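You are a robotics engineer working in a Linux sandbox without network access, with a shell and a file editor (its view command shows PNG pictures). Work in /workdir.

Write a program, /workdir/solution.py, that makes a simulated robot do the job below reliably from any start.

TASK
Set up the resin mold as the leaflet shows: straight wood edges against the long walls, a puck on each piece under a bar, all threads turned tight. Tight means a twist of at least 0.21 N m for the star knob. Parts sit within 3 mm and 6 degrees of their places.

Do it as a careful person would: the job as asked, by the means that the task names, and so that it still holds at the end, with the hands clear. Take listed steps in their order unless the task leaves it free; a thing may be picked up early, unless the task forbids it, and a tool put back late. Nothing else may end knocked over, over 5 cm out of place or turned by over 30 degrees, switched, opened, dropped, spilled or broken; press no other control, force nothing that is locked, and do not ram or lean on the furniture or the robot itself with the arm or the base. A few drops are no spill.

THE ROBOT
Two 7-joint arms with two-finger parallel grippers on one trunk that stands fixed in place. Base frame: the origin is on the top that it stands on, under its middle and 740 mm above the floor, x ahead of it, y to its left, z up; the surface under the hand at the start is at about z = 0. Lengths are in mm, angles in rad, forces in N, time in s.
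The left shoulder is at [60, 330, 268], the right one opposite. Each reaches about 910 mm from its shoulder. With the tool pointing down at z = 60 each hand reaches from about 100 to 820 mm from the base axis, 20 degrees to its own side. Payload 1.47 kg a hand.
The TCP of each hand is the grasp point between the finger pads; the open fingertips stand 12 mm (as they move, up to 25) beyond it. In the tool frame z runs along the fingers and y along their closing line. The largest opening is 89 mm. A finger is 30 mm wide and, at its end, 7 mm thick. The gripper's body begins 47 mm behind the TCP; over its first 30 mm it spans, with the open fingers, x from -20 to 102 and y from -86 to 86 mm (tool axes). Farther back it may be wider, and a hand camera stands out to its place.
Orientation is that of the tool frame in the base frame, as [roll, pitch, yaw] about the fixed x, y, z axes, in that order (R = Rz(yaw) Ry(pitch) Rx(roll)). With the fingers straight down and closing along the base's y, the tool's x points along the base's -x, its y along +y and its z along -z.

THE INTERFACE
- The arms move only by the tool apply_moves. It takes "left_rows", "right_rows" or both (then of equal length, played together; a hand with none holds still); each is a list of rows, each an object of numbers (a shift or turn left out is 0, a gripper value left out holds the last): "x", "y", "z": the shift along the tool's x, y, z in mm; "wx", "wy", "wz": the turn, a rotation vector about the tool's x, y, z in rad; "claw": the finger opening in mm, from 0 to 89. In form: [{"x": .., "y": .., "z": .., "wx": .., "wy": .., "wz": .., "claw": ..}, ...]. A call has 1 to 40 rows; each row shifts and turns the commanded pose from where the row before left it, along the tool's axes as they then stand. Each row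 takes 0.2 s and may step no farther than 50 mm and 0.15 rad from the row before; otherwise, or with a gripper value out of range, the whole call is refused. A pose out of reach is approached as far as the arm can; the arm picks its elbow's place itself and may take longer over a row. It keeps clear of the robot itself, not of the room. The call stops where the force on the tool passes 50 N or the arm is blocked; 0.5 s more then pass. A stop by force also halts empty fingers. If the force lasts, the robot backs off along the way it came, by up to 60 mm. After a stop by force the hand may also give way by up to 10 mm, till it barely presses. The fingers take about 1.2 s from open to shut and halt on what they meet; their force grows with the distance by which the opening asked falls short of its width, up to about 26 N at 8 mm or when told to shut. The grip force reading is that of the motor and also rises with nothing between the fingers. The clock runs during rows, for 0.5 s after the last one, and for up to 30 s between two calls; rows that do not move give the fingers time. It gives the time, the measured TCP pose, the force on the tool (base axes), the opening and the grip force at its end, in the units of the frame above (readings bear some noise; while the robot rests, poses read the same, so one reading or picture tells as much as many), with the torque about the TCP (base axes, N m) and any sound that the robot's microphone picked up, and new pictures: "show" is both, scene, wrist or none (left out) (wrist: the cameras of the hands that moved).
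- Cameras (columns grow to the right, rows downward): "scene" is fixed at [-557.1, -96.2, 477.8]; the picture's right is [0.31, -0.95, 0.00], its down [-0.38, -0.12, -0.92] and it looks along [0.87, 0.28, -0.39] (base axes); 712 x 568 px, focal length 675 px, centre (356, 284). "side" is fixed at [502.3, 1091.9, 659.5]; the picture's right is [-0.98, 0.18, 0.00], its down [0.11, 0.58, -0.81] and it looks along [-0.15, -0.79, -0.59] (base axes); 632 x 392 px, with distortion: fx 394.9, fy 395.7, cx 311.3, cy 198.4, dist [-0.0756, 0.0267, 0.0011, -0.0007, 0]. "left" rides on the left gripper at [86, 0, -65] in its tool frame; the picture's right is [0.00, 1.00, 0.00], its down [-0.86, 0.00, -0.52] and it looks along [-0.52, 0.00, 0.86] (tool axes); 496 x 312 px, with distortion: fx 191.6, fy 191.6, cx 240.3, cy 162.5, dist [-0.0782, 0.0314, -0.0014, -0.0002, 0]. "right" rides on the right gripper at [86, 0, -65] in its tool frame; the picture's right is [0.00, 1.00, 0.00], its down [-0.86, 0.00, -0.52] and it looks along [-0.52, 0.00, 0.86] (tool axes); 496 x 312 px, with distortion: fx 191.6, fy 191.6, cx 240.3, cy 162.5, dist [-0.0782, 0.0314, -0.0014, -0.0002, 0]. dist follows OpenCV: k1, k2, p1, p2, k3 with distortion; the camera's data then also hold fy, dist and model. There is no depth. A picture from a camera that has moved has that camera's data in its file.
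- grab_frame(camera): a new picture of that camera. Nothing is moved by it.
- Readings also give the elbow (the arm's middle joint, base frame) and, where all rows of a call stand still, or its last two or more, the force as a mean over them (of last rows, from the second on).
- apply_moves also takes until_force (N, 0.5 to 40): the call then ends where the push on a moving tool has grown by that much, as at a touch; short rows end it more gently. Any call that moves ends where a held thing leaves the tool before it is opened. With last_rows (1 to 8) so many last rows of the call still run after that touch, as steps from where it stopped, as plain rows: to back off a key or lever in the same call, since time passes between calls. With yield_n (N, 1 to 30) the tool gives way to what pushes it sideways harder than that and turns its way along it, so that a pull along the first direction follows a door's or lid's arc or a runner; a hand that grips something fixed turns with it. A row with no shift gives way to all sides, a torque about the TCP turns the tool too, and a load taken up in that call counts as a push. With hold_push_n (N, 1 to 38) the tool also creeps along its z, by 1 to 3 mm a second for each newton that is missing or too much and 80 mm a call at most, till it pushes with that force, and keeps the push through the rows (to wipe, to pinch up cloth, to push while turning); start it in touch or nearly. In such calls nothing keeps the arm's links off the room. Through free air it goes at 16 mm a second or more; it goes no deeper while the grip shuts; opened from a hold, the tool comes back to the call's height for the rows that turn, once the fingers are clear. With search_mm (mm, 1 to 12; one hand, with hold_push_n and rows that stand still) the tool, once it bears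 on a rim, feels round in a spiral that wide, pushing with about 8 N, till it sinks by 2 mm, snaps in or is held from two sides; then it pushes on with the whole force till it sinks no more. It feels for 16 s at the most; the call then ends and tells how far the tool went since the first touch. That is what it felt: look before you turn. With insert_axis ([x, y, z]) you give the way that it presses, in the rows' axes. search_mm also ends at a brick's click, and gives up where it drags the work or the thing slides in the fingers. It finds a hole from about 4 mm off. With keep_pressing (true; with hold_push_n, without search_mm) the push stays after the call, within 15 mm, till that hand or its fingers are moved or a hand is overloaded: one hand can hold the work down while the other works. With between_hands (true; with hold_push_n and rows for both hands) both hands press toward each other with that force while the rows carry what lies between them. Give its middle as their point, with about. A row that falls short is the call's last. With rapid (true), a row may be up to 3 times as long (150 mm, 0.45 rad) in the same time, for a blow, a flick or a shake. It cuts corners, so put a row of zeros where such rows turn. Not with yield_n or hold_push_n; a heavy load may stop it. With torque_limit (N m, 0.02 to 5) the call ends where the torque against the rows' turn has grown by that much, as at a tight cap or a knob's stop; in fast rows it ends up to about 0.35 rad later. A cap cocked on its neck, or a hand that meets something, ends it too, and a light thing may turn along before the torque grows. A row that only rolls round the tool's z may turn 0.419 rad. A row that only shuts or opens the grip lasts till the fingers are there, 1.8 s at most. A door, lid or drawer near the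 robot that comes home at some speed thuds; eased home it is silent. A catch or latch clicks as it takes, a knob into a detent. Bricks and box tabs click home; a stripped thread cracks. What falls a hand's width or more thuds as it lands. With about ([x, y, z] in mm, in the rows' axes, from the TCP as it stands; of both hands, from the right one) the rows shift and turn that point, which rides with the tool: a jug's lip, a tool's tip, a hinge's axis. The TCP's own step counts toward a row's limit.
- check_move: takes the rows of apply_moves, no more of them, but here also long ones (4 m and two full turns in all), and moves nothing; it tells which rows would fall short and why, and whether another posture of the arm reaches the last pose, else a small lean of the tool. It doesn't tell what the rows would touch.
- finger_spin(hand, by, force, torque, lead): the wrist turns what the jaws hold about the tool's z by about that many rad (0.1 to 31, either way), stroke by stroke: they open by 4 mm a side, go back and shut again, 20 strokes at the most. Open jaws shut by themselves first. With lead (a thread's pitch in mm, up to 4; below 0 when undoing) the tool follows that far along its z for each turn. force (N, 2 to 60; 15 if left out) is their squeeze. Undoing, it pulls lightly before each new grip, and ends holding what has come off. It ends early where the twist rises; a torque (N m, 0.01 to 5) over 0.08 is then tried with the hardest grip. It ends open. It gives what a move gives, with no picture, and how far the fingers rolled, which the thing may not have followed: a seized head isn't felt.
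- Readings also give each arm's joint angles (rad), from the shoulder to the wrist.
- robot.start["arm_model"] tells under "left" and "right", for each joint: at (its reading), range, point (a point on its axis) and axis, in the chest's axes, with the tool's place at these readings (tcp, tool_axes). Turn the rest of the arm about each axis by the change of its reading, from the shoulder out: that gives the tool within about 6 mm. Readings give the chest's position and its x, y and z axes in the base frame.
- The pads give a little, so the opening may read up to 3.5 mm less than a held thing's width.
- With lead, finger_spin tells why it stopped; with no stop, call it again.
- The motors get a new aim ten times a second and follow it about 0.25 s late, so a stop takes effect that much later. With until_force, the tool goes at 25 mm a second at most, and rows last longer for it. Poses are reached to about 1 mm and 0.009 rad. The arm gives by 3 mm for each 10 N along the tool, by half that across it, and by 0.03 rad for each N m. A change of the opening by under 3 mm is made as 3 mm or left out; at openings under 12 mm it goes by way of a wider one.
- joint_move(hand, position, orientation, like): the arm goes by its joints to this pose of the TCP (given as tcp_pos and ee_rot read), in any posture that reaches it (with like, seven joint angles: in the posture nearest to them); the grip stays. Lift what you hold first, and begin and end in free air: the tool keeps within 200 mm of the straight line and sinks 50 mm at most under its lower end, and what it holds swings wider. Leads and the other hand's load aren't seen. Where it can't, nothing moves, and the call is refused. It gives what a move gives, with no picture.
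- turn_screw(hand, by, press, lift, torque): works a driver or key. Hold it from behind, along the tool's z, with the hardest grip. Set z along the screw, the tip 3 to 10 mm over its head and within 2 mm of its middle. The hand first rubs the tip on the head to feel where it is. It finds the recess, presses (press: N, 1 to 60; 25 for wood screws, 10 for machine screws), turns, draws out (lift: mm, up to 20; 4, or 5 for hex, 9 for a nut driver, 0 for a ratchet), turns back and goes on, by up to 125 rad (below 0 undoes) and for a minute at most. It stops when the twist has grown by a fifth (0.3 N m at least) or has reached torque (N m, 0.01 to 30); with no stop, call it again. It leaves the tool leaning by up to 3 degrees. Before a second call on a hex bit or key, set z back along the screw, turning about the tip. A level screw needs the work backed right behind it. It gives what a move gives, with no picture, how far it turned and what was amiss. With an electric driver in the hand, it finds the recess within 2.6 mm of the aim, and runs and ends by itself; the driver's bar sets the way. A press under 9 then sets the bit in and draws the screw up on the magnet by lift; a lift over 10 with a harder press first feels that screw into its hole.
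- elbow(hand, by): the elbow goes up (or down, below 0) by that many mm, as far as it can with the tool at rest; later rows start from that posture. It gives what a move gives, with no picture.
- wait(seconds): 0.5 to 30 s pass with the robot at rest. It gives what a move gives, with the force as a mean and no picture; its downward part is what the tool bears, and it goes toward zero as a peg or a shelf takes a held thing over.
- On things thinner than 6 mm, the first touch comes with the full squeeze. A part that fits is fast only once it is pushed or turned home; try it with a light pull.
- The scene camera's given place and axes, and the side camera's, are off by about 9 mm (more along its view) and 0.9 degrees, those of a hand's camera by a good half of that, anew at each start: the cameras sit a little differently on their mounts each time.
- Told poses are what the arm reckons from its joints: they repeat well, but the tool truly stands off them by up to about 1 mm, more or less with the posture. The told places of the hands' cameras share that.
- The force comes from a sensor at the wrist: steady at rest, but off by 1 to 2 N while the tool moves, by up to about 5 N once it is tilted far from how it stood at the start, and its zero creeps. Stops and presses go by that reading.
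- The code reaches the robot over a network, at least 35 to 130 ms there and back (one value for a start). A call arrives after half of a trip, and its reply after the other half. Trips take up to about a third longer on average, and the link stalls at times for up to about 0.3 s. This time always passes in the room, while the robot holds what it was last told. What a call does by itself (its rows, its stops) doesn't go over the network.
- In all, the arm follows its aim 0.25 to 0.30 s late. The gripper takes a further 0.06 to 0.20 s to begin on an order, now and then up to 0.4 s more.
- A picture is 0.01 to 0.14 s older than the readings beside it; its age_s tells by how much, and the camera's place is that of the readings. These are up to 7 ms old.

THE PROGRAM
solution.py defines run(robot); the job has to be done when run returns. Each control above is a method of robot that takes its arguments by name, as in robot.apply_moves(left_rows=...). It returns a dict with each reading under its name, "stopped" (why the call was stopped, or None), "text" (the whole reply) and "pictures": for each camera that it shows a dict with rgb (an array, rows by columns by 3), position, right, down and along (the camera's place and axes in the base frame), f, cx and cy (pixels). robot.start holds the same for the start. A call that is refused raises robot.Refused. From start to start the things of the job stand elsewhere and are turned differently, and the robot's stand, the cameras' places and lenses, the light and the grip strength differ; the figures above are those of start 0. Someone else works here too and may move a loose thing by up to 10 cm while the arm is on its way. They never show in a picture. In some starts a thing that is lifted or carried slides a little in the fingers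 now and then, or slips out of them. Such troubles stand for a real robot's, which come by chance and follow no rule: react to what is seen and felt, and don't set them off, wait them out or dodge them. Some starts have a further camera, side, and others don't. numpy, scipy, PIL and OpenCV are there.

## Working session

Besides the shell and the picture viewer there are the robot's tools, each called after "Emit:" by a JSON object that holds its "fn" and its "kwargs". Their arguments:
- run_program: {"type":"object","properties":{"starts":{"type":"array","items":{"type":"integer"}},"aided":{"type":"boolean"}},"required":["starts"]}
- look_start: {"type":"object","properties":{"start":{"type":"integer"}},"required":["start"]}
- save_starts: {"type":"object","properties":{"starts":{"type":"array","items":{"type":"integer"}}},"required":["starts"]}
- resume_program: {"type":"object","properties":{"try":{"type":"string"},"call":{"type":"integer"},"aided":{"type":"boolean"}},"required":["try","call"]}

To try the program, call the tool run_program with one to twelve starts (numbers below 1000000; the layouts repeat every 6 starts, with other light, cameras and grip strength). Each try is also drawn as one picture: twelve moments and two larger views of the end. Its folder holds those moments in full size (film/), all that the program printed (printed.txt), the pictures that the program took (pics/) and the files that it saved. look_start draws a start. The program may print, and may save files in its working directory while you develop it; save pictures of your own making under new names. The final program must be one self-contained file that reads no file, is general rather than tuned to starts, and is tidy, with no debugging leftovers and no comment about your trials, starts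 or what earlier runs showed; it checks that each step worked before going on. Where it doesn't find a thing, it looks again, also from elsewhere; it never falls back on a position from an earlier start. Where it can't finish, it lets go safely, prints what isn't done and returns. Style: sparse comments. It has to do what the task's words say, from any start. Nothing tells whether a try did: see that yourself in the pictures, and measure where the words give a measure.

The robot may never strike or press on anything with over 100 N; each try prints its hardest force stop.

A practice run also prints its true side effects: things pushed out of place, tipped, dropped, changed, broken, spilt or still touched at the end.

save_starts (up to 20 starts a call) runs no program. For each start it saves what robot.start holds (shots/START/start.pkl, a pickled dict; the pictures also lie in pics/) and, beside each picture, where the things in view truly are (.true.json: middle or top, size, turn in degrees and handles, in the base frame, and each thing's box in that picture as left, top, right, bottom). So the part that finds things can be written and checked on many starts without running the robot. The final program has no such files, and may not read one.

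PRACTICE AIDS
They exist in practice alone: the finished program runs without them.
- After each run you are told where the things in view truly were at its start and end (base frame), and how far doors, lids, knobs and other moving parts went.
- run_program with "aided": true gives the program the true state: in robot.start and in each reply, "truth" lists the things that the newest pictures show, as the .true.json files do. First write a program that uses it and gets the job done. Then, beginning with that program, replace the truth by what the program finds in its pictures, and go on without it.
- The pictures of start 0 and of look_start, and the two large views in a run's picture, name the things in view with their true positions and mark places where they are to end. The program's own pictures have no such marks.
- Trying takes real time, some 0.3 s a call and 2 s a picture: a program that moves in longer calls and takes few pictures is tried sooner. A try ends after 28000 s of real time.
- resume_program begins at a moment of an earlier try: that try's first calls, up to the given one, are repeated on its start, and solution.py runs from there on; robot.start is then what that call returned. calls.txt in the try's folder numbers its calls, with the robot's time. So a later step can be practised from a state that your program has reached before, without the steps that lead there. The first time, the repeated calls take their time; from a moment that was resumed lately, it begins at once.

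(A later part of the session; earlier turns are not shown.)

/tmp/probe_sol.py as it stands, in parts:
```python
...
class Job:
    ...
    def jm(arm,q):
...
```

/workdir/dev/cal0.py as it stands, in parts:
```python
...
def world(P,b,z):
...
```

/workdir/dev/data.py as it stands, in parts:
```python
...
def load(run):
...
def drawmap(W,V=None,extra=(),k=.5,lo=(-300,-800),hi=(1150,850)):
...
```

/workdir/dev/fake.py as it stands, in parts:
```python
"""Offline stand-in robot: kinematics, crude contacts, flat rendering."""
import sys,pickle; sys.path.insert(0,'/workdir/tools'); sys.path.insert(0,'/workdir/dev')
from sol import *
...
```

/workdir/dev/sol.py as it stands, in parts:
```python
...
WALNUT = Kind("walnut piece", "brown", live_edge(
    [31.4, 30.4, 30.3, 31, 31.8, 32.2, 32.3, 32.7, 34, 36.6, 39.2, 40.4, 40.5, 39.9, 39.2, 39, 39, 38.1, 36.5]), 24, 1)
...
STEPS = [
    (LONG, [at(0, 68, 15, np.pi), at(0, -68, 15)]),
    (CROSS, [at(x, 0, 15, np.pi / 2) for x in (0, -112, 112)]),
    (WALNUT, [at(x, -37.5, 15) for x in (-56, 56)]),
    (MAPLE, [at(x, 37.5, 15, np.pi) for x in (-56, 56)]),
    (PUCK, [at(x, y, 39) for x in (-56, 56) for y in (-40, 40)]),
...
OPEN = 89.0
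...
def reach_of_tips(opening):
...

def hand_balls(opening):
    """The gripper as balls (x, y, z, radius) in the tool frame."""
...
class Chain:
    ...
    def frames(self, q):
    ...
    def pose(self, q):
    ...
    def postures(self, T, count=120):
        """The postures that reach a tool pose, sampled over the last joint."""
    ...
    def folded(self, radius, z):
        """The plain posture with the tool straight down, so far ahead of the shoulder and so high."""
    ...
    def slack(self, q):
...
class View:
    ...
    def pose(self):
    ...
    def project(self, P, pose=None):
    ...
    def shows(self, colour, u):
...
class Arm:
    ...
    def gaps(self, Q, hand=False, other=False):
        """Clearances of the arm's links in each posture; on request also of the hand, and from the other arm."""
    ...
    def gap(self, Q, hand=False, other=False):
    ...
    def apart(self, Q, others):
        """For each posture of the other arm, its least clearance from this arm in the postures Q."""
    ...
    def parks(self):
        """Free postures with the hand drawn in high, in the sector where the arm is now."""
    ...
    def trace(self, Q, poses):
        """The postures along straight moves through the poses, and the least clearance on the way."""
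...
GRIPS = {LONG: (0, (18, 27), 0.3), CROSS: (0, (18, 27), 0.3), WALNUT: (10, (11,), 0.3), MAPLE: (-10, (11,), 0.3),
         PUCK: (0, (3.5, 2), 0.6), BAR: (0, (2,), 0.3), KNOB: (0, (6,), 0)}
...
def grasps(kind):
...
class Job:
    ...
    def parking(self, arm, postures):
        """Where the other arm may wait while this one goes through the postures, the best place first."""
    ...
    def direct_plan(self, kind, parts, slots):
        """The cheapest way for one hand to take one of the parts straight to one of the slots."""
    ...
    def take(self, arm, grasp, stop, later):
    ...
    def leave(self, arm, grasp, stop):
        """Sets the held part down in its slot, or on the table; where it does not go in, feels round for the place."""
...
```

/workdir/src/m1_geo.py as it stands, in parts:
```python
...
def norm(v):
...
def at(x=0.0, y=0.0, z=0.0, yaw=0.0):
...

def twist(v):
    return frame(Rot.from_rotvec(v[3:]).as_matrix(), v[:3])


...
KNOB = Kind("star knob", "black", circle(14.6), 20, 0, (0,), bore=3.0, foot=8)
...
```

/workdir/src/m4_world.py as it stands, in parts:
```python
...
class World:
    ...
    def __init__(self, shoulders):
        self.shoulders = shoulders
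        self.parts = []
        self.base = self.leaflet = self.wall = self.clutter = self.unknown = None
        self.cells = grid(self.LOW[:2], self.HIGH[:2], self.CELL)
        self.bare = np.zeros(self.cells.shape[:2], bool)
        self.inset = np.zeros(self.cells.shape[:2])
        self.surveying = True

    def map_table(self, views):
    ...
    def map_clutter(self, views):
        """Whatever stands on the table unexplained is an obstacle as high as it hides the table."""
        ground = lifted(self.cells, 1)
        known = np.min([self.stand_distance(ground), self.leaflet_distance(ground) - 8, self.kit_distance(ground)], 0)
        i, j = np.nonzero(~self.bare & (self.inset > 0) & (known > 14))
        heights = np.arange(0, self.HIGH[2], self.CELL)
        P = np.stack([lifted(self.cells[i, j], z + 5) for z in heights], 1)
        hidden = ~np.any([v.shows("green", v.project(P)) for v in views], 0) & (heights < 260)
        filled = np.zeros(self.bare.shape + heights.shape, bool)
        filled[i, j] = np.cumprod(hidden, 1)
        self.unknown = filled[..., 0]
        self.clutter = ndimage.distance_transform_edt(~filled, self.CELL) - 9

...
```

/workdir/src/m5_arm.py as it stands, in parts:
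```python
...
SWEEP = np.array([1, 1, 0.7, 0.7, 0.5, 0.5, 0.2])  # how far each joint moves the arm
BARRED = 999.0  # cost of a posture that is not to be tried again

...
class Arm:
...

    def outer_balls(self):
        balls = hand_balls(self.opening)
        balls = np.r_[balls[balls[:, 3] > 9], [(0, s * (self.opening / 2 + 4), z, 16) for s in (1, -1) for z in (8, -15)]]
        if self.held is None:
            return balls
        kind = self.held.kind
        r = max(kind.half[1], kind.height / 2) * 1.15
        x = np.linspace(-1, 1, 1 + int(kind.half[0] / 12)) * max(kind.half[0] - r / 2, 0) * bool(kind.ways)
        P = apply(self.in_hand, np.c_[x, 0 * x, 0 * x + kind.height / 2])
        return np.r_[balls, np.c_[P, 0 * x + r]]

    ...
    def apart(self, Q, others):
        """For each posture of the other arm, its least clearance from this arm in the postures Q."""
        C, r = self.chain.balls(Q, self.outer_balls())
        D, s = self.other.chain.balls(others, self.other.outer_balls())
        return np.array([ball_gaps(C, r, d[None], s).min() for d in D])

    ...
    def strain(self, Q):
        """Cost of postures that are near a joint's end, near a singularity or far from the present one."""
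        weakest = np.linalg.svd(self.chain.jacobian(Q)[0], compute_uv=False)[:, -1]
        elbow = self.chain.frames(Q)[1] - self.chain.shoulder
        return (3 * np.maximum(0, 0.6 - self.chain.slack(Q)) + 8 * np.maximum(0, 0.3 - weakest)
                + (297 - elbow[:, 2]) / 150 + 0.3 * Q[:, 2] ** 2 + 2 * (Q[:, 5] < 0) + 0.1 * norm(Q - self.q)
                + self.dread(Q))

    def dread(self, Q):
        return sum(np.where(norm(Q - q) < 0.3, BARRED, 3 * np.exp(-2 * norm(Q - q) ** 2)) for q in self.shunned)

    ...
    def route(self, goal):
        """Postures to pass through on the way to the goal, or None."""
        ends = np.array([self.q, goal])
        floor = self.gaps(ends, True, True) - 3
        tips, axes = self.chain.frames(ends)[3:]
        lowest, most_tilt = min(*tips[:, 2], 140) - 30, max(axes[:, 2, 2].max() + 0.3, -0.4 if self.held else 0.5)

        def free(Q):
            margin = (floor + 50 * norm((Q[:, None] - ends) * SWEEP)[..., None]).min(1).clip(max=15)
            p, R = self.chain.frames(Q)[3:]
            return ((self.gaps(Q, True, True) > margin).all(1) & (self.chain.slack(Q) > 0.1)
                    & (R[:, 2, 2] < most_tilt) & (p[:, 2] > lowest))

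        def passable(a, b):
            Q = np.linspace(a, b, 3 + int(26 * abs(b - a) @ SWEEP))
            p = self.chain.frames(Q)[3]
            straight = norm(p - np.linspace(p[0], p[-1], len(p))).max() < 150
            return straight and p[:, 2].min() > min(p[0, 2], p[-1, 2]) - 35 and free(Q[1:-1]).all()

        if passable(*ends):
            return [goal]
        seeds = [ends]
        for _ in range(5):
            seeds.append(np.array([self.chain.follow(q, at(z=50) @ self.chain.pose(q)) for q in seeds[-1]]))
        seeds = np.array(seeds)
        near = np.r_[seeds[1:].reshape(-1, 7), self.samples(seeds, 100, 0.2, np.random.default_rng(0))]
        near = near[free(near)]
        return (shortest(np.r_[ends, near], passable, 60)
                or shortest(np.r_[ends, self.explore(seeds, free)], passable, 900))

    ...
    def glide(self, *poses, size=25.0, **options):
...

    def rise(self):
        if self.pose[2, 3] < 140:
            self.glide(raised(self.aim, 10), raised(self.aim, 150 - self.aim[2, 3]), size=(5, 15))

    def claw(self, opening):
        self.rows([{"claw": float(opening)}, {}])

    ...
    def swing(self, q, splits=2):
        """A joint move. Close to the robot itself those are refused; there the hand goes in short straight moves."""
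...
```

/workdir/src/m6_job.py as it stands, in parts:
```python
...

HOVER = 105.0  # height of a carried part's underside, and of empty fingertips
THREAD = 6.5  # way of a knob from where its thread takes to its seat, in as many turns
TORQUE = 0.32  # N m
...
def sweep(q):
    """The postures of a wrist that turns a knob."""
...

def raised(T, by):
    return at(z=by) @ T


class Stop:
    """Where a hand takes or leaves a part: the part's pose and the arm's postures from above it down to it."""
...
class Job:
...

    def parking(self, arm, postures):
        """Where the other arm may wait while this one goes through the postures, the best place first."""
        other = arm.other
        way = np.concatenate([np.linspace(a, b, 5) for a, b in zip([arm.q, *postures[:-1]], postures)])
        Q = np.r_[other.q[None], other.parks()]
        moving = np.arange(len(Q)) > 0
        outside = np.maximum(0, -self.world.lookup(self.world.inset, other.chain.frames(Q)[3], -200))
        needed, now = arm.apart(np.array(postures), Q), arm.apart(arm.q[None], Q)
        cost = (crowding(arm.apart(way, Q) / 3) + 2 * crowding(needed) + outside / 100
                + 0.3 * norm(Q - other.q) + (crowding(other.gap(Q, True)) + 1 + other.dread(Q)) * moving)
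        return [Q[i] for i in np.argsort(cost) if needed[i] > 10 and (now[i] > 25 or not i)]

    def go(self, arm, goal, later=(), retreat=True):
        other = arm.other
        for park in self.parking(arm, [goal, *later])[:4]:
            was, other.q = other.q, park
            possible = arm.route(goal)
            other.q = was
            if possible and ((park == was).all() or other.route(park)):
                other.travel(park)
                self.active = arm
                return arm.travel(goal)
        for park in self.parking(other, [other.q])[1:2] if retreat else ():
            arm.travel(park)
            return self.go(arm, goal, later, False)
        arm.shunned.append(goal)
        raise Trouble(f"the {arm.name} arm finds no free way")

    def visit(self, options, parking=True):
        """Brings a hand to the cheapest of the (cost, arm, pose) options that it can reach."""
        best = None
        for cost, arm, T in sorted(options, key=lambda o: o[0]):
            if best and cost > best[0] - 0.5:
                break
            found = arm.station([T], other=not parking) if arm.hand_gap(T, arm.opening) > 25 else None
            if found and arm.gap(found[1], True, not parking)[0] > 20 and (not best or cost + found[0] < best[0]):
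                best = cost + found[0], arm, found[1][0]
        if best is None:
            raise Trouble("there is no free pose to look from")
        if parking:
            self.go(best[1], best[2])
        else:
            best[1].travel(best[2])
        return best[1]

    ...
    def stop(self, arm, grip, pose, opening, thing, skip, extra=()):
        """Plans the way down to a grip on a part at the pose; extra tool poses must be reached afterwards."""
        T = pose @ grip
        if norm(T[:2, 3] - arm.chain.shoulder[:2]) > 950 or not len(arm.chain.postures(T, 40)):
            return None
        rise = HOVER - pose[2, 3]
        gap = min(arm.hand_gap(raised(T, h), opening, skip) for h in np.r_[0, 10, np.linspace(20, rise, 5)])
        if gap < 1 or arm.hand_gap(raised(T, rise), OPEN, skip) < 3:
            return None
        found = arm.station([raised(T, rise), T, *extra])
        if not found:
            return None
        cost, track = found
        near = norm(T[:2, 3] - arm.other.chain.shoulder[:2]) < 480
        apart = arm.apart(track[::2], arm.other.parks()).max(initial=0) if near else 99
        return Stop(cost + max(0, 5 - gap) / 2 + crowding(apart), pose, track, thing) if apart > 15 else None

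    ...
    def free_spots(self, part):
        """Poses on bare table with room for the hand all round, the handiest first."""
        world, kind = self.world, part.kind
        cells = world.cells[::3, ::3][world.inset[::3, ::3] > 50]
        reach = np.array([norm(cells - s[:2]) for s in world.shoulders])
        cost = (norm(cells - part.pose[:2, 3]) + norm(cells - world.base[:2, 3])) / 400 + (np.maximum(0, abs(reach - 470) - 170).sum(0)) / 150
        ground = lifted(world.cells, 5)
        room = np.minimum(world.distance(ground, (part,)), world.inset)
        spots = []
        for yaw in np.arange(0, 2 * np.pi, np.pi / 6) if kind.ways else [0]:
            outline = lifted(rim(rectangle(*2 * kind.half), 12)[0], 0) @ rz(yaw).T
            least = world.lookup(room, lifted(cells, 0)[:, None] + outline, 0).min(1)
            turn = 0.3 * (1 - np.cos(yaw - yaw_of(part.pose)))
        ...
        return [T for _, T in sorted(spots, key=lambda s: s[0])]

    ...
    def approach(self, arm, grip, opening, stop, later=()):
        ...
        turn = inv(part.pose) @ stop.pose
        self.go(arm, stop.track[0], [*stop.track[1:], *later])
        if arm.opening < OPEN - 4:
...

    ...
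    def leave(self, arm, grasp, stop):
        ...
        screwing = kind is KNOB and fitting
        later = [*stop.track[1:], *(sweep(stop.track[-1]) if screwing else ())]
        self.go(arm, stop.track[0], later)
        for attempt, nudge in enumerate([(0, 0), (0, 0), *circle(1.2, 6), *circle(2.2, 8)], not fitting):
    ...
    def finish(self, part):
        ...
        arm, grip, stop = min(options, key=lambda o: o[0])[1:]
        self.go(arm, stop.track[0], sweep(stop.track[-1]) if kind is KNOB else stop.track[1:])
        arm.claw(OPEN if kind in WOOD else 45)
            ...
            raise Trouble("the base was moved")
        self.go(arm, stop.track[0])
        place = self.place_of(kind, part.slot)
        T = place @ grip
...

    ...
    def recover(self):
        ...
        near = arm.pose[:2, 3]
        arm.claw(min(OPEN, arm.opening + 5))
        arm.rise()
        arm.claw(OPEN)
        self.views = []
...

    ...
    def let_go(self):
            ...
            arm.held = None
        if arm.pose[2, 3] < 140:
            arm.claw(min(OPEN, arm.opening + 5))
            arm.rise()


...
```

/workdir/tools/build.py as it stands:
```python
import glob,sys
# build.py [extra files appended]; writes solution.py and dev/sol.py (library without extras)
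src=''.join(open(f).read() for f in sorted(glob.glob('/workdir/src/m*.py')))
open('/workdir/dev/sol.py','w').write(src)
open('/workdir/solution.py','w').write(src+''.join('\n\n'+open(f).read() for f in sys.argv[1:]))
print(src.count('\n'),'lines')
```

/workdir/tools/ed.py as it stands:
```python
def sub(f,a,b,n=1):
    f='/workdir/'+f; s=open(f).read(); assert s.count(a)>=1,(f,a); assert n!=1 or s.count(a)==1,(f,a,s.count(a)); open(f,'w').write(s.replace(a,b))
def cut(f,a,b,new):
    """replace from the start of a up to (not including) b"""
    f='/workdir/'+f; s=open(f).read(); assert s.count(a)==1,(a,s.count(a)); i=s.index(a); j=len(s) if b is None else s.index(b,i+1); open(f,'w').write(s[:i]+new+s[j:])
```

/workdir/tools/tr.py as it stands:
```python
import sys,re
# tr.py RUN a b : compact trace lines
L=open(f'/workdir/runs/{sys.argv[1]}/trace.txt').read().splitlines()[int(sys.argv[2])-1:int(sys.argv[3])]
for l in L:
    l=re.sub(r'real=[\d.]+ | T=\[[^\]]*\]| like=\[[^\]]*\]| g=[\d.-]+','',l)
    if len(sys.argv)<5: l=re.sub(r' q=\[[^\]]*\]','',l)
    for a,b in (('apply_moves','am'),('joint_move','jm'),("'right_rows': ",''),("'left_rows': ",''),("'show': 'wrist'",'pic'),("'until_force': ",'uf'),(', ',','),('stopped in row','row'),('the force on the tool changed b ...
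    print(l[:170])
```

```bash
cd /workdir; python tools/build.py; cd dev; cat > t_park.py <<'E'
from data import *
import sol,state
job=state.load(vars(sol),None,'/workdir/runs/028_start62/state160.pkl'); L,R=job.arms; job.grasps={k:grasps(k) for k in GRIPS}; job.ways_in={}
parts=[p for p in job.world.parts if p.kind is WALNUT]; plan=job.direct_plan(WALNUT,parts,STEPS[2][1]); _,arm,g,take,leave=plan
print(L.q,R.q,take.pose[:3,3],R.opening)
Q=L.parks(); print(np.c_[Q[:,[0,1]],R.apart(take.track,Q),R.apart(leave.track[[0,-1]],Q),L.gap(Q,True),L.chain.frames(Q)[3]].round(2))
print(np.array(job.parking(R,[*take.track,*leave.track[[0,-1]]]))[:,:2])
turns=np.arange(-2.6,2.7,0.25); Q=np.array([L.chain.folded(230,325)+[t,0,0,0,0,0,0] for t in turns]); print(np.c_[turns,L.gaps(Q,True),R.apart(take.track,Q)].round(1))
cv2.imwrite('/workdir/view/a.png',drawmap(job.world,k=.45)[...,::-1])
E
OMP_NUM_THREADS=1 python t_park.py; cd ..; python tools/tr.py 028_start62 161 172 q
```

```text
1742 lines
[ 0.546 -0.504  0.145  2.751  0.091  0.89  -0.22 ] [ 0.651 -0.546 -0.003  2.265  0.002  1.417 -1.497] [136.521 189.386   0.   ] 88.8
[[  -2.35   -0.87  -25.83   33.85   26.64 -101.52  493.84  325.  ]
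 [  -2.35   -0.54    5.63   97.93   26.64 -164.77  557.87  325.  ]
 [  -2.1    -0.87  -56.65   44.48   26.64  -56.01  528.74  325.  ]
 [  -2.1    -0.54   -5.45  104.62   26.64 -101.45  606.43  325.  ]
 [  -1.85   -0.87  -56.61   71.16   26.64   -3.29  551.29  325.  ]
 [  -1.85   -0.54   -5.44  115.19   26.64  -28.09  637.81  325.  ]
 [  -1.6    -0.87  -28.2    98.5    26.64   53.38  560.1   325.  ]
 [  -1.6    -0.54    5.65  109.2    26.64   50.76  650.06  325.  ]
 [  -1.35   -0.87  -21.94  100.64   26.64  110.47  554.62  325.  ]
 [  -1.35   -0.54    0.66  100.64   26.64  130.18  642.43  325.  ]
 [  -1.1    -0.87  -24.02   97.72   26.64  164.43  535.18  325.  ]
 [  -1.1    -0.54   -8.71   97.72   26.64  205.25  615.39  325.  ]
 [  -0.85   -0.87  -11.25  100.93   26.64  211.9   502.99  325.  ]
 [  -0.85   -0.54   -7.5   100.93   26.64  271.29  570.61  325.  ]
 [  -0.6    -0.87    0.93  109.74   26.64  249.93  460.07  325.  ]
 [  -0.6    -0.54    2.39  109.74   26.64  324.21  510.89  325.  ]
 [  -0.35   -0.87    1.98  122.83   26.64  276.16  409.07  325.  ]
 [  -0.35   -0.54    1.98  122.83   26.64  360.7   439.93  325.  ]
 [  -0.1    -0.87    5.23   68.8    26.64  288.95  353.16  325.  ]
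 [  -0.1    -0.54    5.23   91.3    26.64  378.5   362.15  325.  ]
 [   0.15   -0.87   13.64   20.19   26.64  287.52  295.83  325.  ]
 [   0.15   -0.54   13.64   22.11   26.64  376.51  282.38  325.  ]
 [   0.4    -0.87   23.43  -23.17   26.64  271.94  240.63  325.  ]
 [   0.4    -0.54   23.43  -33.04   26.64  354.84  205.59  325.  ]
 [   0.65   -0.87   21.77  -26.69   26.64  243.2   191.01  325.  ]
 [   0.65   -0.54   35.8   -32.83   26.64  314.85  136.54  325.  ]
 [   0.9    -0.87  -24.33  -16.24   26.64  203.07  150.03  325.  ]
 [   0.9    -0.54  -12.42  -31.52   26.64  259.02   79.54  325.  ]]
[[ 0.15  -0.542]
 [ 0.15  -0.867]]
[[ -2.6  24.9 118.5 141.2 173.2 187.1   9.2]
 [ -2.4  26.6 109.8 141.2 173.2 187.1 -25.8]
 [ -2.1  26.6 110.1 141.2 173.2 187.1 -56.7]
 [ -1.8  26.6 119.6 141.2 173.2 187.1 -56.6]
 [ -1.6  26.6 138.1 141.2 173.2 187.1 -28.2]
 [ -1.4  26.6 159.4 141.2 173.2 187.1 -21.9]
 [ -1.1  26.6 180.2 141.2 173.2 187.1 -24. ]
 [ -0.8  26.6 199.  141.2 173.2 187.1 -11.2]
 [ -0.6  26.6 201.5 141.2 173.2 187.1   0.9]
 [ -0.4  26.6 201.5 141.2 173.2 187.1   2. ]
 [ -0.1  26.6 201.5 141.2 173.2 187.1   5.2]
 [  0.1  26.6 201.5 141.2 173.2 187.1  13.6]
 [  0.4  26.6 201.5 141.2 173.2 187.1  23.4]
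 [  0.6  26.6 201.5 141.2 173.2 187.1  22. ]
 [  0.9  26.6 175.6 141.2 173.2 187.1 -31.4]
 [  1.2  16.  119.9 130.9 173.2 187.1 -46.5]
 [  1.4   1.8  77.   88.  173.2 187.1 -58.7]
 [  1.6 -10.3  -2.    9.  173.2 187.1 -36.5]
 [  1.9 -21.3   3.8  14.8 173.2 187.1  18.8]
 [  2.2 -33.8  79.4  90.4 173.2 187.1  36.3]
 [  2.4 -34.6 123.9 134.9 173.2 187.1  34. ]
 [  2.6 -33.6 180.  141.2 173.2 187.1  32.4]]
161 t=342.5 jm left {} p=[376.8,283.2,324.7] F=[-0.2,0.3,0.5] w=17.3 q=[0.15,-0.54,-0.01,2.26,-0.0,1.42,-0.22]
162 t=345.9 jm right {} p=[125.1,177.8,139.5] F=[-0.3,-0.4,-0.7] w=88.8 q=[0.82,0.3,0.67,2.0,-0.24,0.92,0.79]
163 t=346.7 am right {1,pic} p=[125.3,177.5,139.6] F=[-0.2,-0.4,-0.7] w=88.8 q=[0.81,0.3,0.67,2.0,-0.24,0.91,0.79]
164 t=348.4 am right {2} p=[125.3,177.5,139.6] F=[-0.3,-0.3,-0.8] w=52.8 q=[0.81,0.3,0.67,2.0,-0.24,0.91,0.79]
165 t=348.4 check_move right {6} TEXT right hand would fall short: row 2,3,4,5,6 (row 2: the arm would meet the other arm; short by 18.0 mm and 0.0 rad; another posture o
166 t=349.7 am right {2} p=[125.3,177.5,139.6] F=[-0.2,-0.3,-0.8] w=57.9 q=[0.81,0.3,0.67,2.0,-0.24,0.91,0.79]
167 t=351.1 am right {4} p=[125.3,177.8,150.3] F=[0.1,-0.3,-0.5] w=57.9 q=[0.81,0.28,0.68,1.99,-0.22,0.94,0.78]
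168 t=352.8 am right {2} p=[125.9,177.2,149.0] F=[1.5,-1.3,-3.6] w=88.0 q=[0.81,0.28,0.68,1.99,-0.22,0.94,0.78] TEXT right joints allow a turn about the tool's z of: [2.2
169 t=353.6 am right {1,pic} p=[125.9,177.2,149.0] F=[1.5,-1.4,-3.7] w=88.0 q=[0.81,0.28,0.68,1.99,-0.22,0.94,0.78] TEXT right joints allow a turn about the tool's z of: 
170 t=355.9 jm right {} p=[271.4,-240.5,325.5] F=[-0.4,0.2,-0.8] w=88.8 q=[0.39,-0.87,0.01,2.45,0.01,1.56,0.77] TEXT the left upper arm leant on something,up to 4 N
171 t=357.8 jm left {} p=[323.6,511.0,325.4] F=[0.0,0.0,0.1] w=17.3 q=[-0.58,-0.54,-0.02,2.26,-0.01,1.42,-0.21]
172 t=360.4 jm right {} p=[372.2,187.8,241.5] F=[0.2,-0.1,-0.7] w=88.8 q=[0.73,0.19,0.24,1.93,0.4,0.65,-0.88]
```

View /workdir/view/a.png

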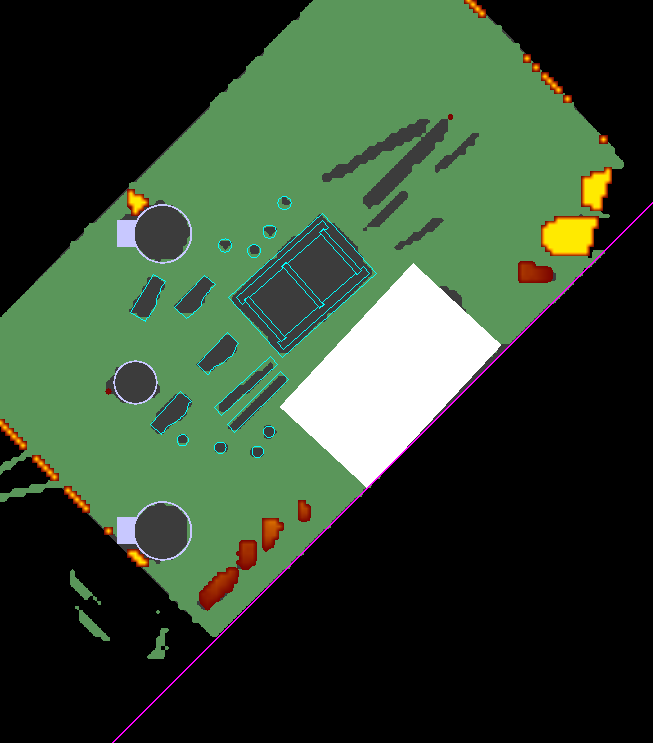

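```bash
cd /workdir; cat > tools/jm.py <<'E'
import re,glob,ast,sys,numpy as np
np.set_printoptions(precision=2,suppress=True,linewidth=200)
D=[];L=[]
for f in sorted(glob.glob(f'/workdir/runs/{sys.argv[1]}_*/trace.txt')):
    for l in open(f):
        if 'joint_move' in l and 'like=' in l:
            q,k,p=[np.array(ast.literal_eval(re.search(' '+a+r'=(\[.*?\])',l)[1])) for a in ('q','like','p')]; d=abs(q-k).max(); D.append(d); L.append(np.r_[k,p[2]])
            if d>.15: print(f[-17:-10],l.split()[0],l.split()[3],p.round(),k,q-k)
        if 'REFUSED' in l: print(f[-17:-10],l.split()[:3],l[l.rindex('}')+1:][:90].strip())
print(len(D),np.percentile(D,[50,90,99])); print(np.percentile(L,[0,1,5,50,95,99,100],axis=0))
E
python tools/jm.py 028
```

```text
start63 164 right [ 455. -182.  241.] [ 0.41 -0.04 -0.28  2.07  0.46  1.34 -2.13] [-0.16  0.    0.15  0.    0.    0.    0.  ]
start64 66 left [549. 259. 232.] [ 0.06  0.03  0.12  2.01 -0.1   1.04 -0.56] [-0.15  0.01  0.15  0.   -0.01  0.    0.  ]
start64 376 left [ 281. -109.  217.] [ 1.12  0.02  0.06  2.09 -0.26  0.96  0.82] [-0.29  0.    0.29  0.   -0.01  0.    0.  ]
start64 ['409', 'REFUSED', 'joint_move'] it found no way there; nothing moved
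start65 21 left [399. 193. 126.] [-0.28 -0.05  0.42  2.43  0.56  1.04 -2.32] [ 0.15  0.   -0.15  0.    0.    0.    0.  ]
start65 47 left [498. 131. 207.] [ 0.34 -0.01 -0.04  2.16  0.41  0.92 -1.85] [ 0.19  0.   -0.19  0.    0.    0.01  0.  ]
start65 138 left [526. 251. 154.] [ 0.5  -0.25 -0.02  2.55 -0.01  0.84 -0.26] [-0.44  0.35  0.13 -0.4   0.    0.06  0.94]
start65 313 left [543. 281. 160.] [ 0.9   0.04 -0.74  2.28 -0.26  0.67  0.98] [-0.28 -0.01  0.28  0.   -0.01  0.    0.01]
start66 ['40', 'REFUSED', 'joint_move'] it found no way there; nothing moved
start66 ['42', 'REFUSED', 'joint_move'] it found no way there; nothing moved
start66 ['44', 'REFUSED', 'joint_move'] it found no way there; nothing moved
start66 599 left [272. -45. 132.] [ 0.48  0.01  0.57  2.33 -0.01  0.8   1.84] [ 0.23  0.   -0.22  0.    0.01  0.    0.  ]
start67 270 left [450. 139. 134.] [ 0.8   0.01 -0.34  2.32  0.01  0.81  1.17] [-0.69  0.01  0.68  0.   -0.02  0.    0.01]
start67 273 left [450. 139. 134.] [ 0.8   0.01 -0.34  2.32  0.01  0.81  1.17] [-0.69  0.    0.68  0.   -0.01  0.    0.01]
start67 303 left [319. -80. 167.] [ 0.92  0.06  0.1   2.18 -0.03  0.8   0.06] [-0.17  0.    0.16  0.01 -0.01  0.    0.01]
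start68 478 left [265. -51. 132.] [ 0.24  0.02  0.84  2.32 -0.02  0.8  -1.27] [ 0.18  0.   -0.18  0.01  0.01  0.   -0.01]
start69 4 left [259. -36. 377.] [ 0.49  0.06  0.49  1.54  0.15  1.84 -2.03] [ 0.2  -0.01 -0.21  0.    0.01  0.   -0.01]
start69 110 right [267.  59. 147.] [ 1.57  0.01 -0.49  2.28  0.01  0.86 -1.22] [-0.2   0.    0.2   0.   -0.01 -0.01  0.  ]
start69 222 right [ 421. -113.  139.] [ 0.61 -0.04 -0.07  2.36 -0.    0.82 -1.89] [-0.26  0.    0.26  0.    0.01  0.   -0.01]
start69 232 right [436. -89. 134.] [ 0.13  0.06  0.44  2.27 -0.03  0.82 -1.84] [ 0.22 -0.01 -0.22  0.    0.01  0.   -0.01]
start69 235 right [436. -89. 134.] [ 0.13  0.06  0.44  2.27 -0.03  0.82 -1.84] [ 0.22 -0.01 -0.22  0.    0.01  0.   -0.01]
start70 63 left [548. 258. 233.] [ 0.04  0.03  0.14  2.01 -0.09  1.04 -0.56] [-0.21  0.01  0.21 -0.01 -0.01  0.    0.  ]
start70 267 right [ 97.  35. 188.] [0.84 0.02 0.54 2.12 0.14 1.4  0.12] [-0.17  0.    0.17  0.    0.    0.    0.  ]
start70 ['382', 'REFUSED', 'joint_move'] it found no way there; nothing moved
start70 ['384', 'REFUSED', 'joint_move'] it found no way there; nothing moved
start71 23 left [400. 192. 126.] [-0.33 -0.05  0.46  2.43  0.57  1.04 -2.32] [ 0.15  0.   -0.14  0.   -0.01  0.    0.01]
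start71 27 left [364. 132. 127.] [ 1.13 -0.09 -0.3   2.47 -0.6   1.01  2.28] [-0.19  0.01  0.19  0.01  0.01 -0.01 -0.02]
start71 ['303', 'REFUSED', 'joint_move'] it found no way there; nothing moved
start71 ['427', 'REFUSED', 'joint_move'] it found no way there; nothing moved
start72 57 left [441. 159. 148.] [ 0.14 -0.06  0.28  2.36  0.02  0.85 -1.84] [-0.19 -0.01  0.19  0.    0.03 -0.01 -0.02]
start72 206 right [  45. -340.  540.] [ 0.69 -1.02  0.58  1.94 -0.67  2.59 -0.76] [ 0.69  0.32 -0.2  -0.12  0.29  0.3   0.85]
start72 ['209', 'REFUSED', 'joint_move'] it found no way there; nothing moved
start72 ['211', 'REFUSED', 'joint_move'] it found no way there; nothing moved
start72 ['212', 'REFUSED', 'joint_move'] it found no way there; nothing moved
start72 ['215', 'REFUSED', 'joint_move'] it found no way there; nothing moved
start72 ['226', 'REFUSED', 'joint_move'] it found no way there; nothing moved
start72 ['227', 'REFUSED', 'joint_move'] it found no way there; nothing moved
start72 ['228', 'REFUSED', 'joint_move'] it found no way there; nothing moved
start72 ['232', 'REFUSED', 'joint_move'] it found no way there; nothing moved
start72 ['234', 'REFUSED', 'joint_move'] it found no way there; nothing moved
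start72 ['236', 'REFUSED', 'joint_move'] it found no way there; nothing moved
start72 ['240', 'REFUSED', 'joint_move'] it found no way there; nothing moved
start72 ['241', 'REFUSED', 'joint_move'] it found no way there; nothing moved
start72 ['242', 'REFUSED', 'joint_move'] it found no way there; nothing moved
start72 ['246', 'REFUSED', 'joint_move'] it found no way there; nothing moved
start72 ['247', 'REFUSED', 'joint_move'] it found no way there; nothing moved
start72 ['248', 'REFUSED', 'joint_move'] it found no way there; nothing moved
start72 ['252', 'REFUSED', 'joint_move'] it found no way there; nothing moved
start72 ['253', 'REFUSED', 'joint_move'] it found no way there; nothing moved
start72 ['254', 'REFUSED', 'joint_move'] it found no way there; nothing moved
start72 ['258', 'REFUSED', 'joint_move'] it found no way there; nothing moved
start72 ['259', 'REFUSED', 'joint_move'] it found no way there; nothing moved
start72 ['260', 'REFUSED', 'joint_move'] it found no way there; nothing moved
start72 ['264', 'REFUSED', 'joint_move'] it found no way there; nothing moved
start72 ['265', 'REFUSED', 'joint_move'] it found no way there; nothing moved
start72 ['266', 'REFUSED', 'joint_move'] it found no way there; nothing moved
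start72 ['270', 'REFUSED', 'joint_move'] it found no way there; nothing moved
start72 ['271', 'REFUSED', 'joint_move'] it found no way there; nothing moved
start72 ['272', 'REFUSED', 'joint_move'] it found no way there; nothing moved
start72 ['276', 'REFUSED', 'joint_move'] it found no way there; nothing moved
start72 ['277', 'REFUSED', 'joint_move'] it found no way there; nothing moved
start72 ['278', 'REFUSED', 'joint_move'] it found no way there; nothing moved
start72 ['282', 'REFUSED', 'joint_move'] it found no way there; nothing moved
start72 ['283', 'REFUSED', 'joint_move'] it found no way there; nothing moved
start72 ['284', 'REFUSED', 'joint_move'] it found no way there; nothing moved
start72 ['288', 'REFUSED', 'joint_move'] it found no way there; nothing moved
start72 ['289', 'REFUSED', 'joint_move'] it found no way there; nothing moved
start72 ['290', 'REFUSED', 'joint_move'] it found no way there; nothing moved
start72 ['294', 'REFUSED', 'joint_move'] it found no way there; nothing moved
start72 ['295', 'REFUSED', 'joint_move'] it found no way there; nothing moved
start72 ['296', 'REFUSED', 'joint_move'] it found no way there; nothing moved
start73 20 left [367. 115. 127.] [ 1.05 -0.04 -0.19  2.42 -0.57  1.01  2.28] [-0.24  0.01  0.24  0.    0.01  0.01 -0.01]
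start73 79 left [416.  84. 148.] [ 0.42 -0.01  0.18  2.3   0.    0.85  1.32] [-0.19  0.    0.2   0.    0.01  0.   -0.01]
start73 272 left [451. 139. 134.] [ 0.42  0.01  0.04  2.31 -0.    0.81  1.17] [-0.3   0.01  0.3   0.   -0.01  0.    0.02]
start73 275 left [451. 139. 134.] [ 0.42  0.01  0.04  2.31 -0.    0.81  1.17] [-0.3   0.01  0.3   0.   -0.01  0.    0.02]
1122 [0.02 0.07 0.22]
[[ -2.6   -1.39  -1.34   0.65  -1.37   0.41  -2.71 117.7 ]
 [ -1.51  -0.94  -0.75   1.08  -1.     0.5   -2.49 126.3 ]
 [ -0.6   -0.74  -0.2    1.53  -0.66   0.57  -2.41 131.3 ]
 [  0.41  -0.14   0.07   2.26   0.     1.04   0.17 167.  ]
 [  1.13   0.58   0.99   2.71   0.59   1.56   2.47 330.19]
 [  1.44   0.87   1.49   2.82   0.75   1.71   2.51 380.2 ]
 [  2.19   1.36   1.8    2.87   1.24   2.59   2.8  572.4 ]]
```

```bash
cd /workdir; cp -r src src_ctx8
cat > /tmp/e1.py <<'E'
import sys; sys.path.insert(0,'/workdir/tools')
from ed import *
W,A,J='src/m4_world.py','src/m5_arm.py','src/m6_job.py'
sub(W,'self.base = self.leaflet = self.wall = self.clutter = self.unknown = None','self.base = self.leaflet = self.wall = self.clutter = None')
sub(W,'''        hidden = ~np.any([v.shows("green", v.project(P)) for v in views], 0) & (heights < 260)
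''','''        # Nothing tall can stand where the shoulders swing.
        tallest = np.min([1.6 * norm(P[..., :2] - s[:2]) for s in self.shoulders], 0).clip(max=260)
        hidden = ~np.any([v.shows("green", v.project(P)) for v in views], 0) & (heights < tallest)
''')
sub(W,'        self.unknown = filled[..., 0]\n','')
sub(W,'        self.surveying = True\n','')
cut(A,'    def outer_balls(self):','        if self.held is None:','''    def outer_balls(self, wide=False):
        opening = OPEN if wide and not self.held else self.opening
        balls = hand_balls(opening)
        balls = np.r_[balls[balls[:, 3] > 9], [(0, s * (opening / 2 + 4), z, 16) for s in (1, -1) for z in (8, -15)]]
''')
sub(A,'C, r = self.chain.balls(Q, self.outer_balls())\n        D, s','C, r = self.chain.balls(Q, self.outer_balls(True))\n        D, s')
sub(A,'''        """Cost of postures that are near a joint's end, near a singularity or far from the present one."""''',
'''        """Cost of postures that are cramped, near a singularity, behind the mast or far from the present one."""''')
cut(A,'        elbow = self.chain.frames(Q)[1] - self.chain.shoulder','    def dread','''        _, elbow, _, tip, _ = self.chain.frames(Q)
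        x, y, z = self.chain.shoulder
        behind = (tip[:, 1] / y < 0.3) & (tip[:, 0] < x * tip[:, 1] / y)
        return (3 * np.maximum(0, 0.6 - self.chain.slack(Q)) + 8 * np.maximum(0, 0.3 - weakest)
                + (z + 297 - elbow[:, 2]) / 150 + 0.3 * Q[:, 2] ** 2 + 2 * (Q[:, 5] < 0) + 5 * np.maximum(0, Q[:, 5] - 1.9)
                + 6 * behind + 0.1 * norm(Q - self.q) + self.dread(Q))

''')
cut(A,'        lowest, most_tilt = ','        def passable','''        lowest, highest = min(*tips[:, 2], 140) - 30, max(*tips[:, 2], 400) + 60
        most_tilt, most_bend = max(axes[:, 2, 2].max() + 0.3, -0.4 if self.held else 0.5), max(*ends[:, 5], 1.9) + 0.2

        def free(Q):
            margin = (floor + 50 * norm((Q[:, None] - ends) * SWEEP)[..., None]).min(1).clip(max=15)
            p, R = self.chain.frames(Q)[3:]
            return ((self.gaps(Q, True, True) > margin).all(1) & (self.chain.slack(Q) > 0.1) & (Q[:, 5] < most_bend)
                    & (R[:, 2, 2] < most_tilt) & (p[:, 2] > lowest) & (p[:, 2] < highest))

''')
cut(A,'    def rise(self):','    def claw','''    def rise(self):
        missing = HOVER - (self.aim @ at(z=reach_of_tips(self.opening)))[2, 3]
        if missing > 5:
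            self.glide(raised(self.aim, min(10, missing / 2)), raised(self.aim, missing), size=(5, 15))

''')
sub(J,'HOVER = 105.0  # height of a carried part\'s underside, and of empty fingertips\n','')
sub(A,'BARRED = 999.0','HOVER = 105.0  # height of a carried part\'s underside, and of empty fingertips\nBARRED = 999.0')
sub(J,'''def raised(T, by):
    return at(z=by) @ T


''','')
sub('src/m1_geo.py','def twist(v):','def raised(T, by):\n    return at(z=by) @ T\n\n\ndef twist(v):')
cut(J,'    def parking(self, arm, postures):','        Q = np.r_[other.q[None]','''    def parking(self, arm, postures, later=()):
        """Where the other arm may wait while this one goes through the postures, the best place first."""
        other = arm.other
        way = np.concatenate([np.linspace(a, b, 5) for a, b in zip([arm.q, *postures, *later], [*postures, *later])])
''')
sub(J,'if needed[i] > 10 and','if needed[i] > 17 and')
sub(J,'''    def go(self, arm, goal, later=(), retreat=True):
        other = arm.other
        for park in self.parking(arm, [goal, *later])[:4]:''','''    def go(self, arm, postures, later=(), retreat=True):
        """Brings the arm to the first posture, with room for the rest and, if it can be had, for the later ones."""
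        other, goal = arm.other, postures[0]
        for park in self.parking(arm, postures, later)[:4]:''')
sub(J,'return self.go(arm, goal, later, False)','return self.go(arm, postures, later, False)')
sub(J,'self.go(best[1], best[2])','self.go(best[1], [best[2]])')
sub(J,'self.go(arm, stop.track[0], [*stop.track[1:], *later])','self.go(arm, stop.track, later)')
sub(J,'later = [*stop.track[1:], *(sweep(stop.track[-1]) if screwing else ())]','postures = [*stop.track, *(sweep(stop.track[-1]) if screwing else ())]')
sub(J,'self.go(arm, stop.track[0], later)','self.go(arm, postures)',2)
sub(J,'self.go(arm, stop.track[0], sweep(stop.track[-1]) if kind is KNOB else stop.track[1:])','postures = [*stop.track, *(sweep(stop.track[-1]) if kind is KNOB else ())]\n        self.go(arm, postures)')
sub(J,'        self.go(arm, stop.track[0])\n','        self.go(arm, postures)\n')
sub(J,'if apart > 15 else None','if apart > 20 else None')
sub(J,'''        cells = world.cells[::3, ::3][world.inset[::3, ::3] > 50]
''','''        cells = world.cells[::3, ::3][(world.inset[::3, ::3] > 50) & (world.cells[::3, ::3, 0] > 60)]
''')
sub(J,'''        if arm.pose[2, 3] < 140:
            arm.claw(min(OPEN, arm.opening + 5))
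            arm.rise()
''','''        arm.claw(min(OPEN, arm.opening + 5))
        arm.rise()
''')
E
python /tmp/e1.py; python tools/build.py; python - <<'E'
import json,glob
for f in glob.glob('/workdir/runs/028_start65/*'): print(f[-20:],end=' ')
E
cat runs/028_start65/printed.txt | tail -30 | cut -c1-400; cat shots/0/pics/*left*.true.json | head -c 900
```

```text
1748 lines
start65/state289.pkl /028_start65/log.txt uns/028_start65/film start65/state204.pkl start65/state385.pkl start65/state266.pkl start65/state273.pkl start65/state328.pkl 28_start65/calls.txt start65/state243.pkl _start65/solution.py start65/state145.pkl 28_start65/trace.txt start65/state181.pkl start65/state127.pkl start65/state250.pkl start65/state197.pkl start65/state296.pkl _start65/state77.pkl start65/state348.pkl start65/state401.pkl 028_start65/pics.pkl start65/state164.pkl _start65/printed.txt start65/state220.pkl start65/state366.pkl uns/028_start65/pics start65/state312.pkl start65/state227.pkl 028_start65/film.png _start65/state46.pkl Trying again: the cross wall slipped out
Trying again: the left arm did not arrive: stopped in row 10 (left hand): the force on the tool changed by as much as was asked; the commanded pose now lies on the row's line, as far along as the tool got
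Trying again: the cross wall was not gripped
Trying again: no hand can bring a cross wall to its place
Trying again: the cross wall was not gripped
Trying again: no hand can bring a cross wall to its place
Trying again: the cross wall was not gripped
Trying again: no hand can bring a cross wall to its place
Trying again: the cross wall was not gripped
Trying again: no hand can bring a cross wall to its place
Trying again: the cross wall was not gripped
Trying again: no hand can bring a cross wall to its place
Trying again: the cross wall was not gripped
Trying again: the cross wall was not gripped
Trying again: the cross wall was not gripped
Trying again: the cross wall was not gripped
Trying again: the cross wall was not gripped
Trying again: the cross wall was not gripped
Trying again: no hand can bring a cross wall to its place
Stopped: a cross wall could not be fitted
Not done: 2 x cross wall, 2 x walnut piece, 2 x maple piece, 4 x puck, 2 x clamp bar, 4 x star knob
calls 401 time 833
{"time_s": 0.0, "things": [{"name": "mold base", "centre": [388.0, 201.0, 40.0], "size": [280.0, 180.0, 79.0], "yaw": -129.0, "tilt": 0, "foot_top_z": [0.0, 79.0], "box": [-35, -13, 169, 172]}, {"name": "long wall", "centre": [524.0, 534.0, 20.0], "size": [256.0, 20.0, 40.0], "yaw": -112.0, "tilt": 0, "foot_top_z": [0.0, 40.0], "box": [192, 137, 308, 190]}, {"name": "long wall", "centre": [573.0, 453.0, 20.0], "size": [256.0, 20.0, 40.0], "yaw": -135.0, "tilt": 0, "foot_top_z": [0.0, 40.0], "box": [164, 141, 259, 219]}, {"name": "cross wall", "centre": [576.0, 360.0, 20.0], "size": [12.0, 124.0, 40.0], "yaw": -60.0, "tilt": 0, "foot_top_z": [0.0, 40.0], "box": [153, 159, 196, 208]}, {"name": "cross wall", "centre": [615.0, 318.0, 20.0], "size": [12.0, 124.0, 40.0], "yaw": -57.0, "tilt":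 0, "foot_top_z": [0.0, 40.0], "box": [138, 174, 184, 219]}, {"name": "cross wall", "centre": [772.0, 3
```

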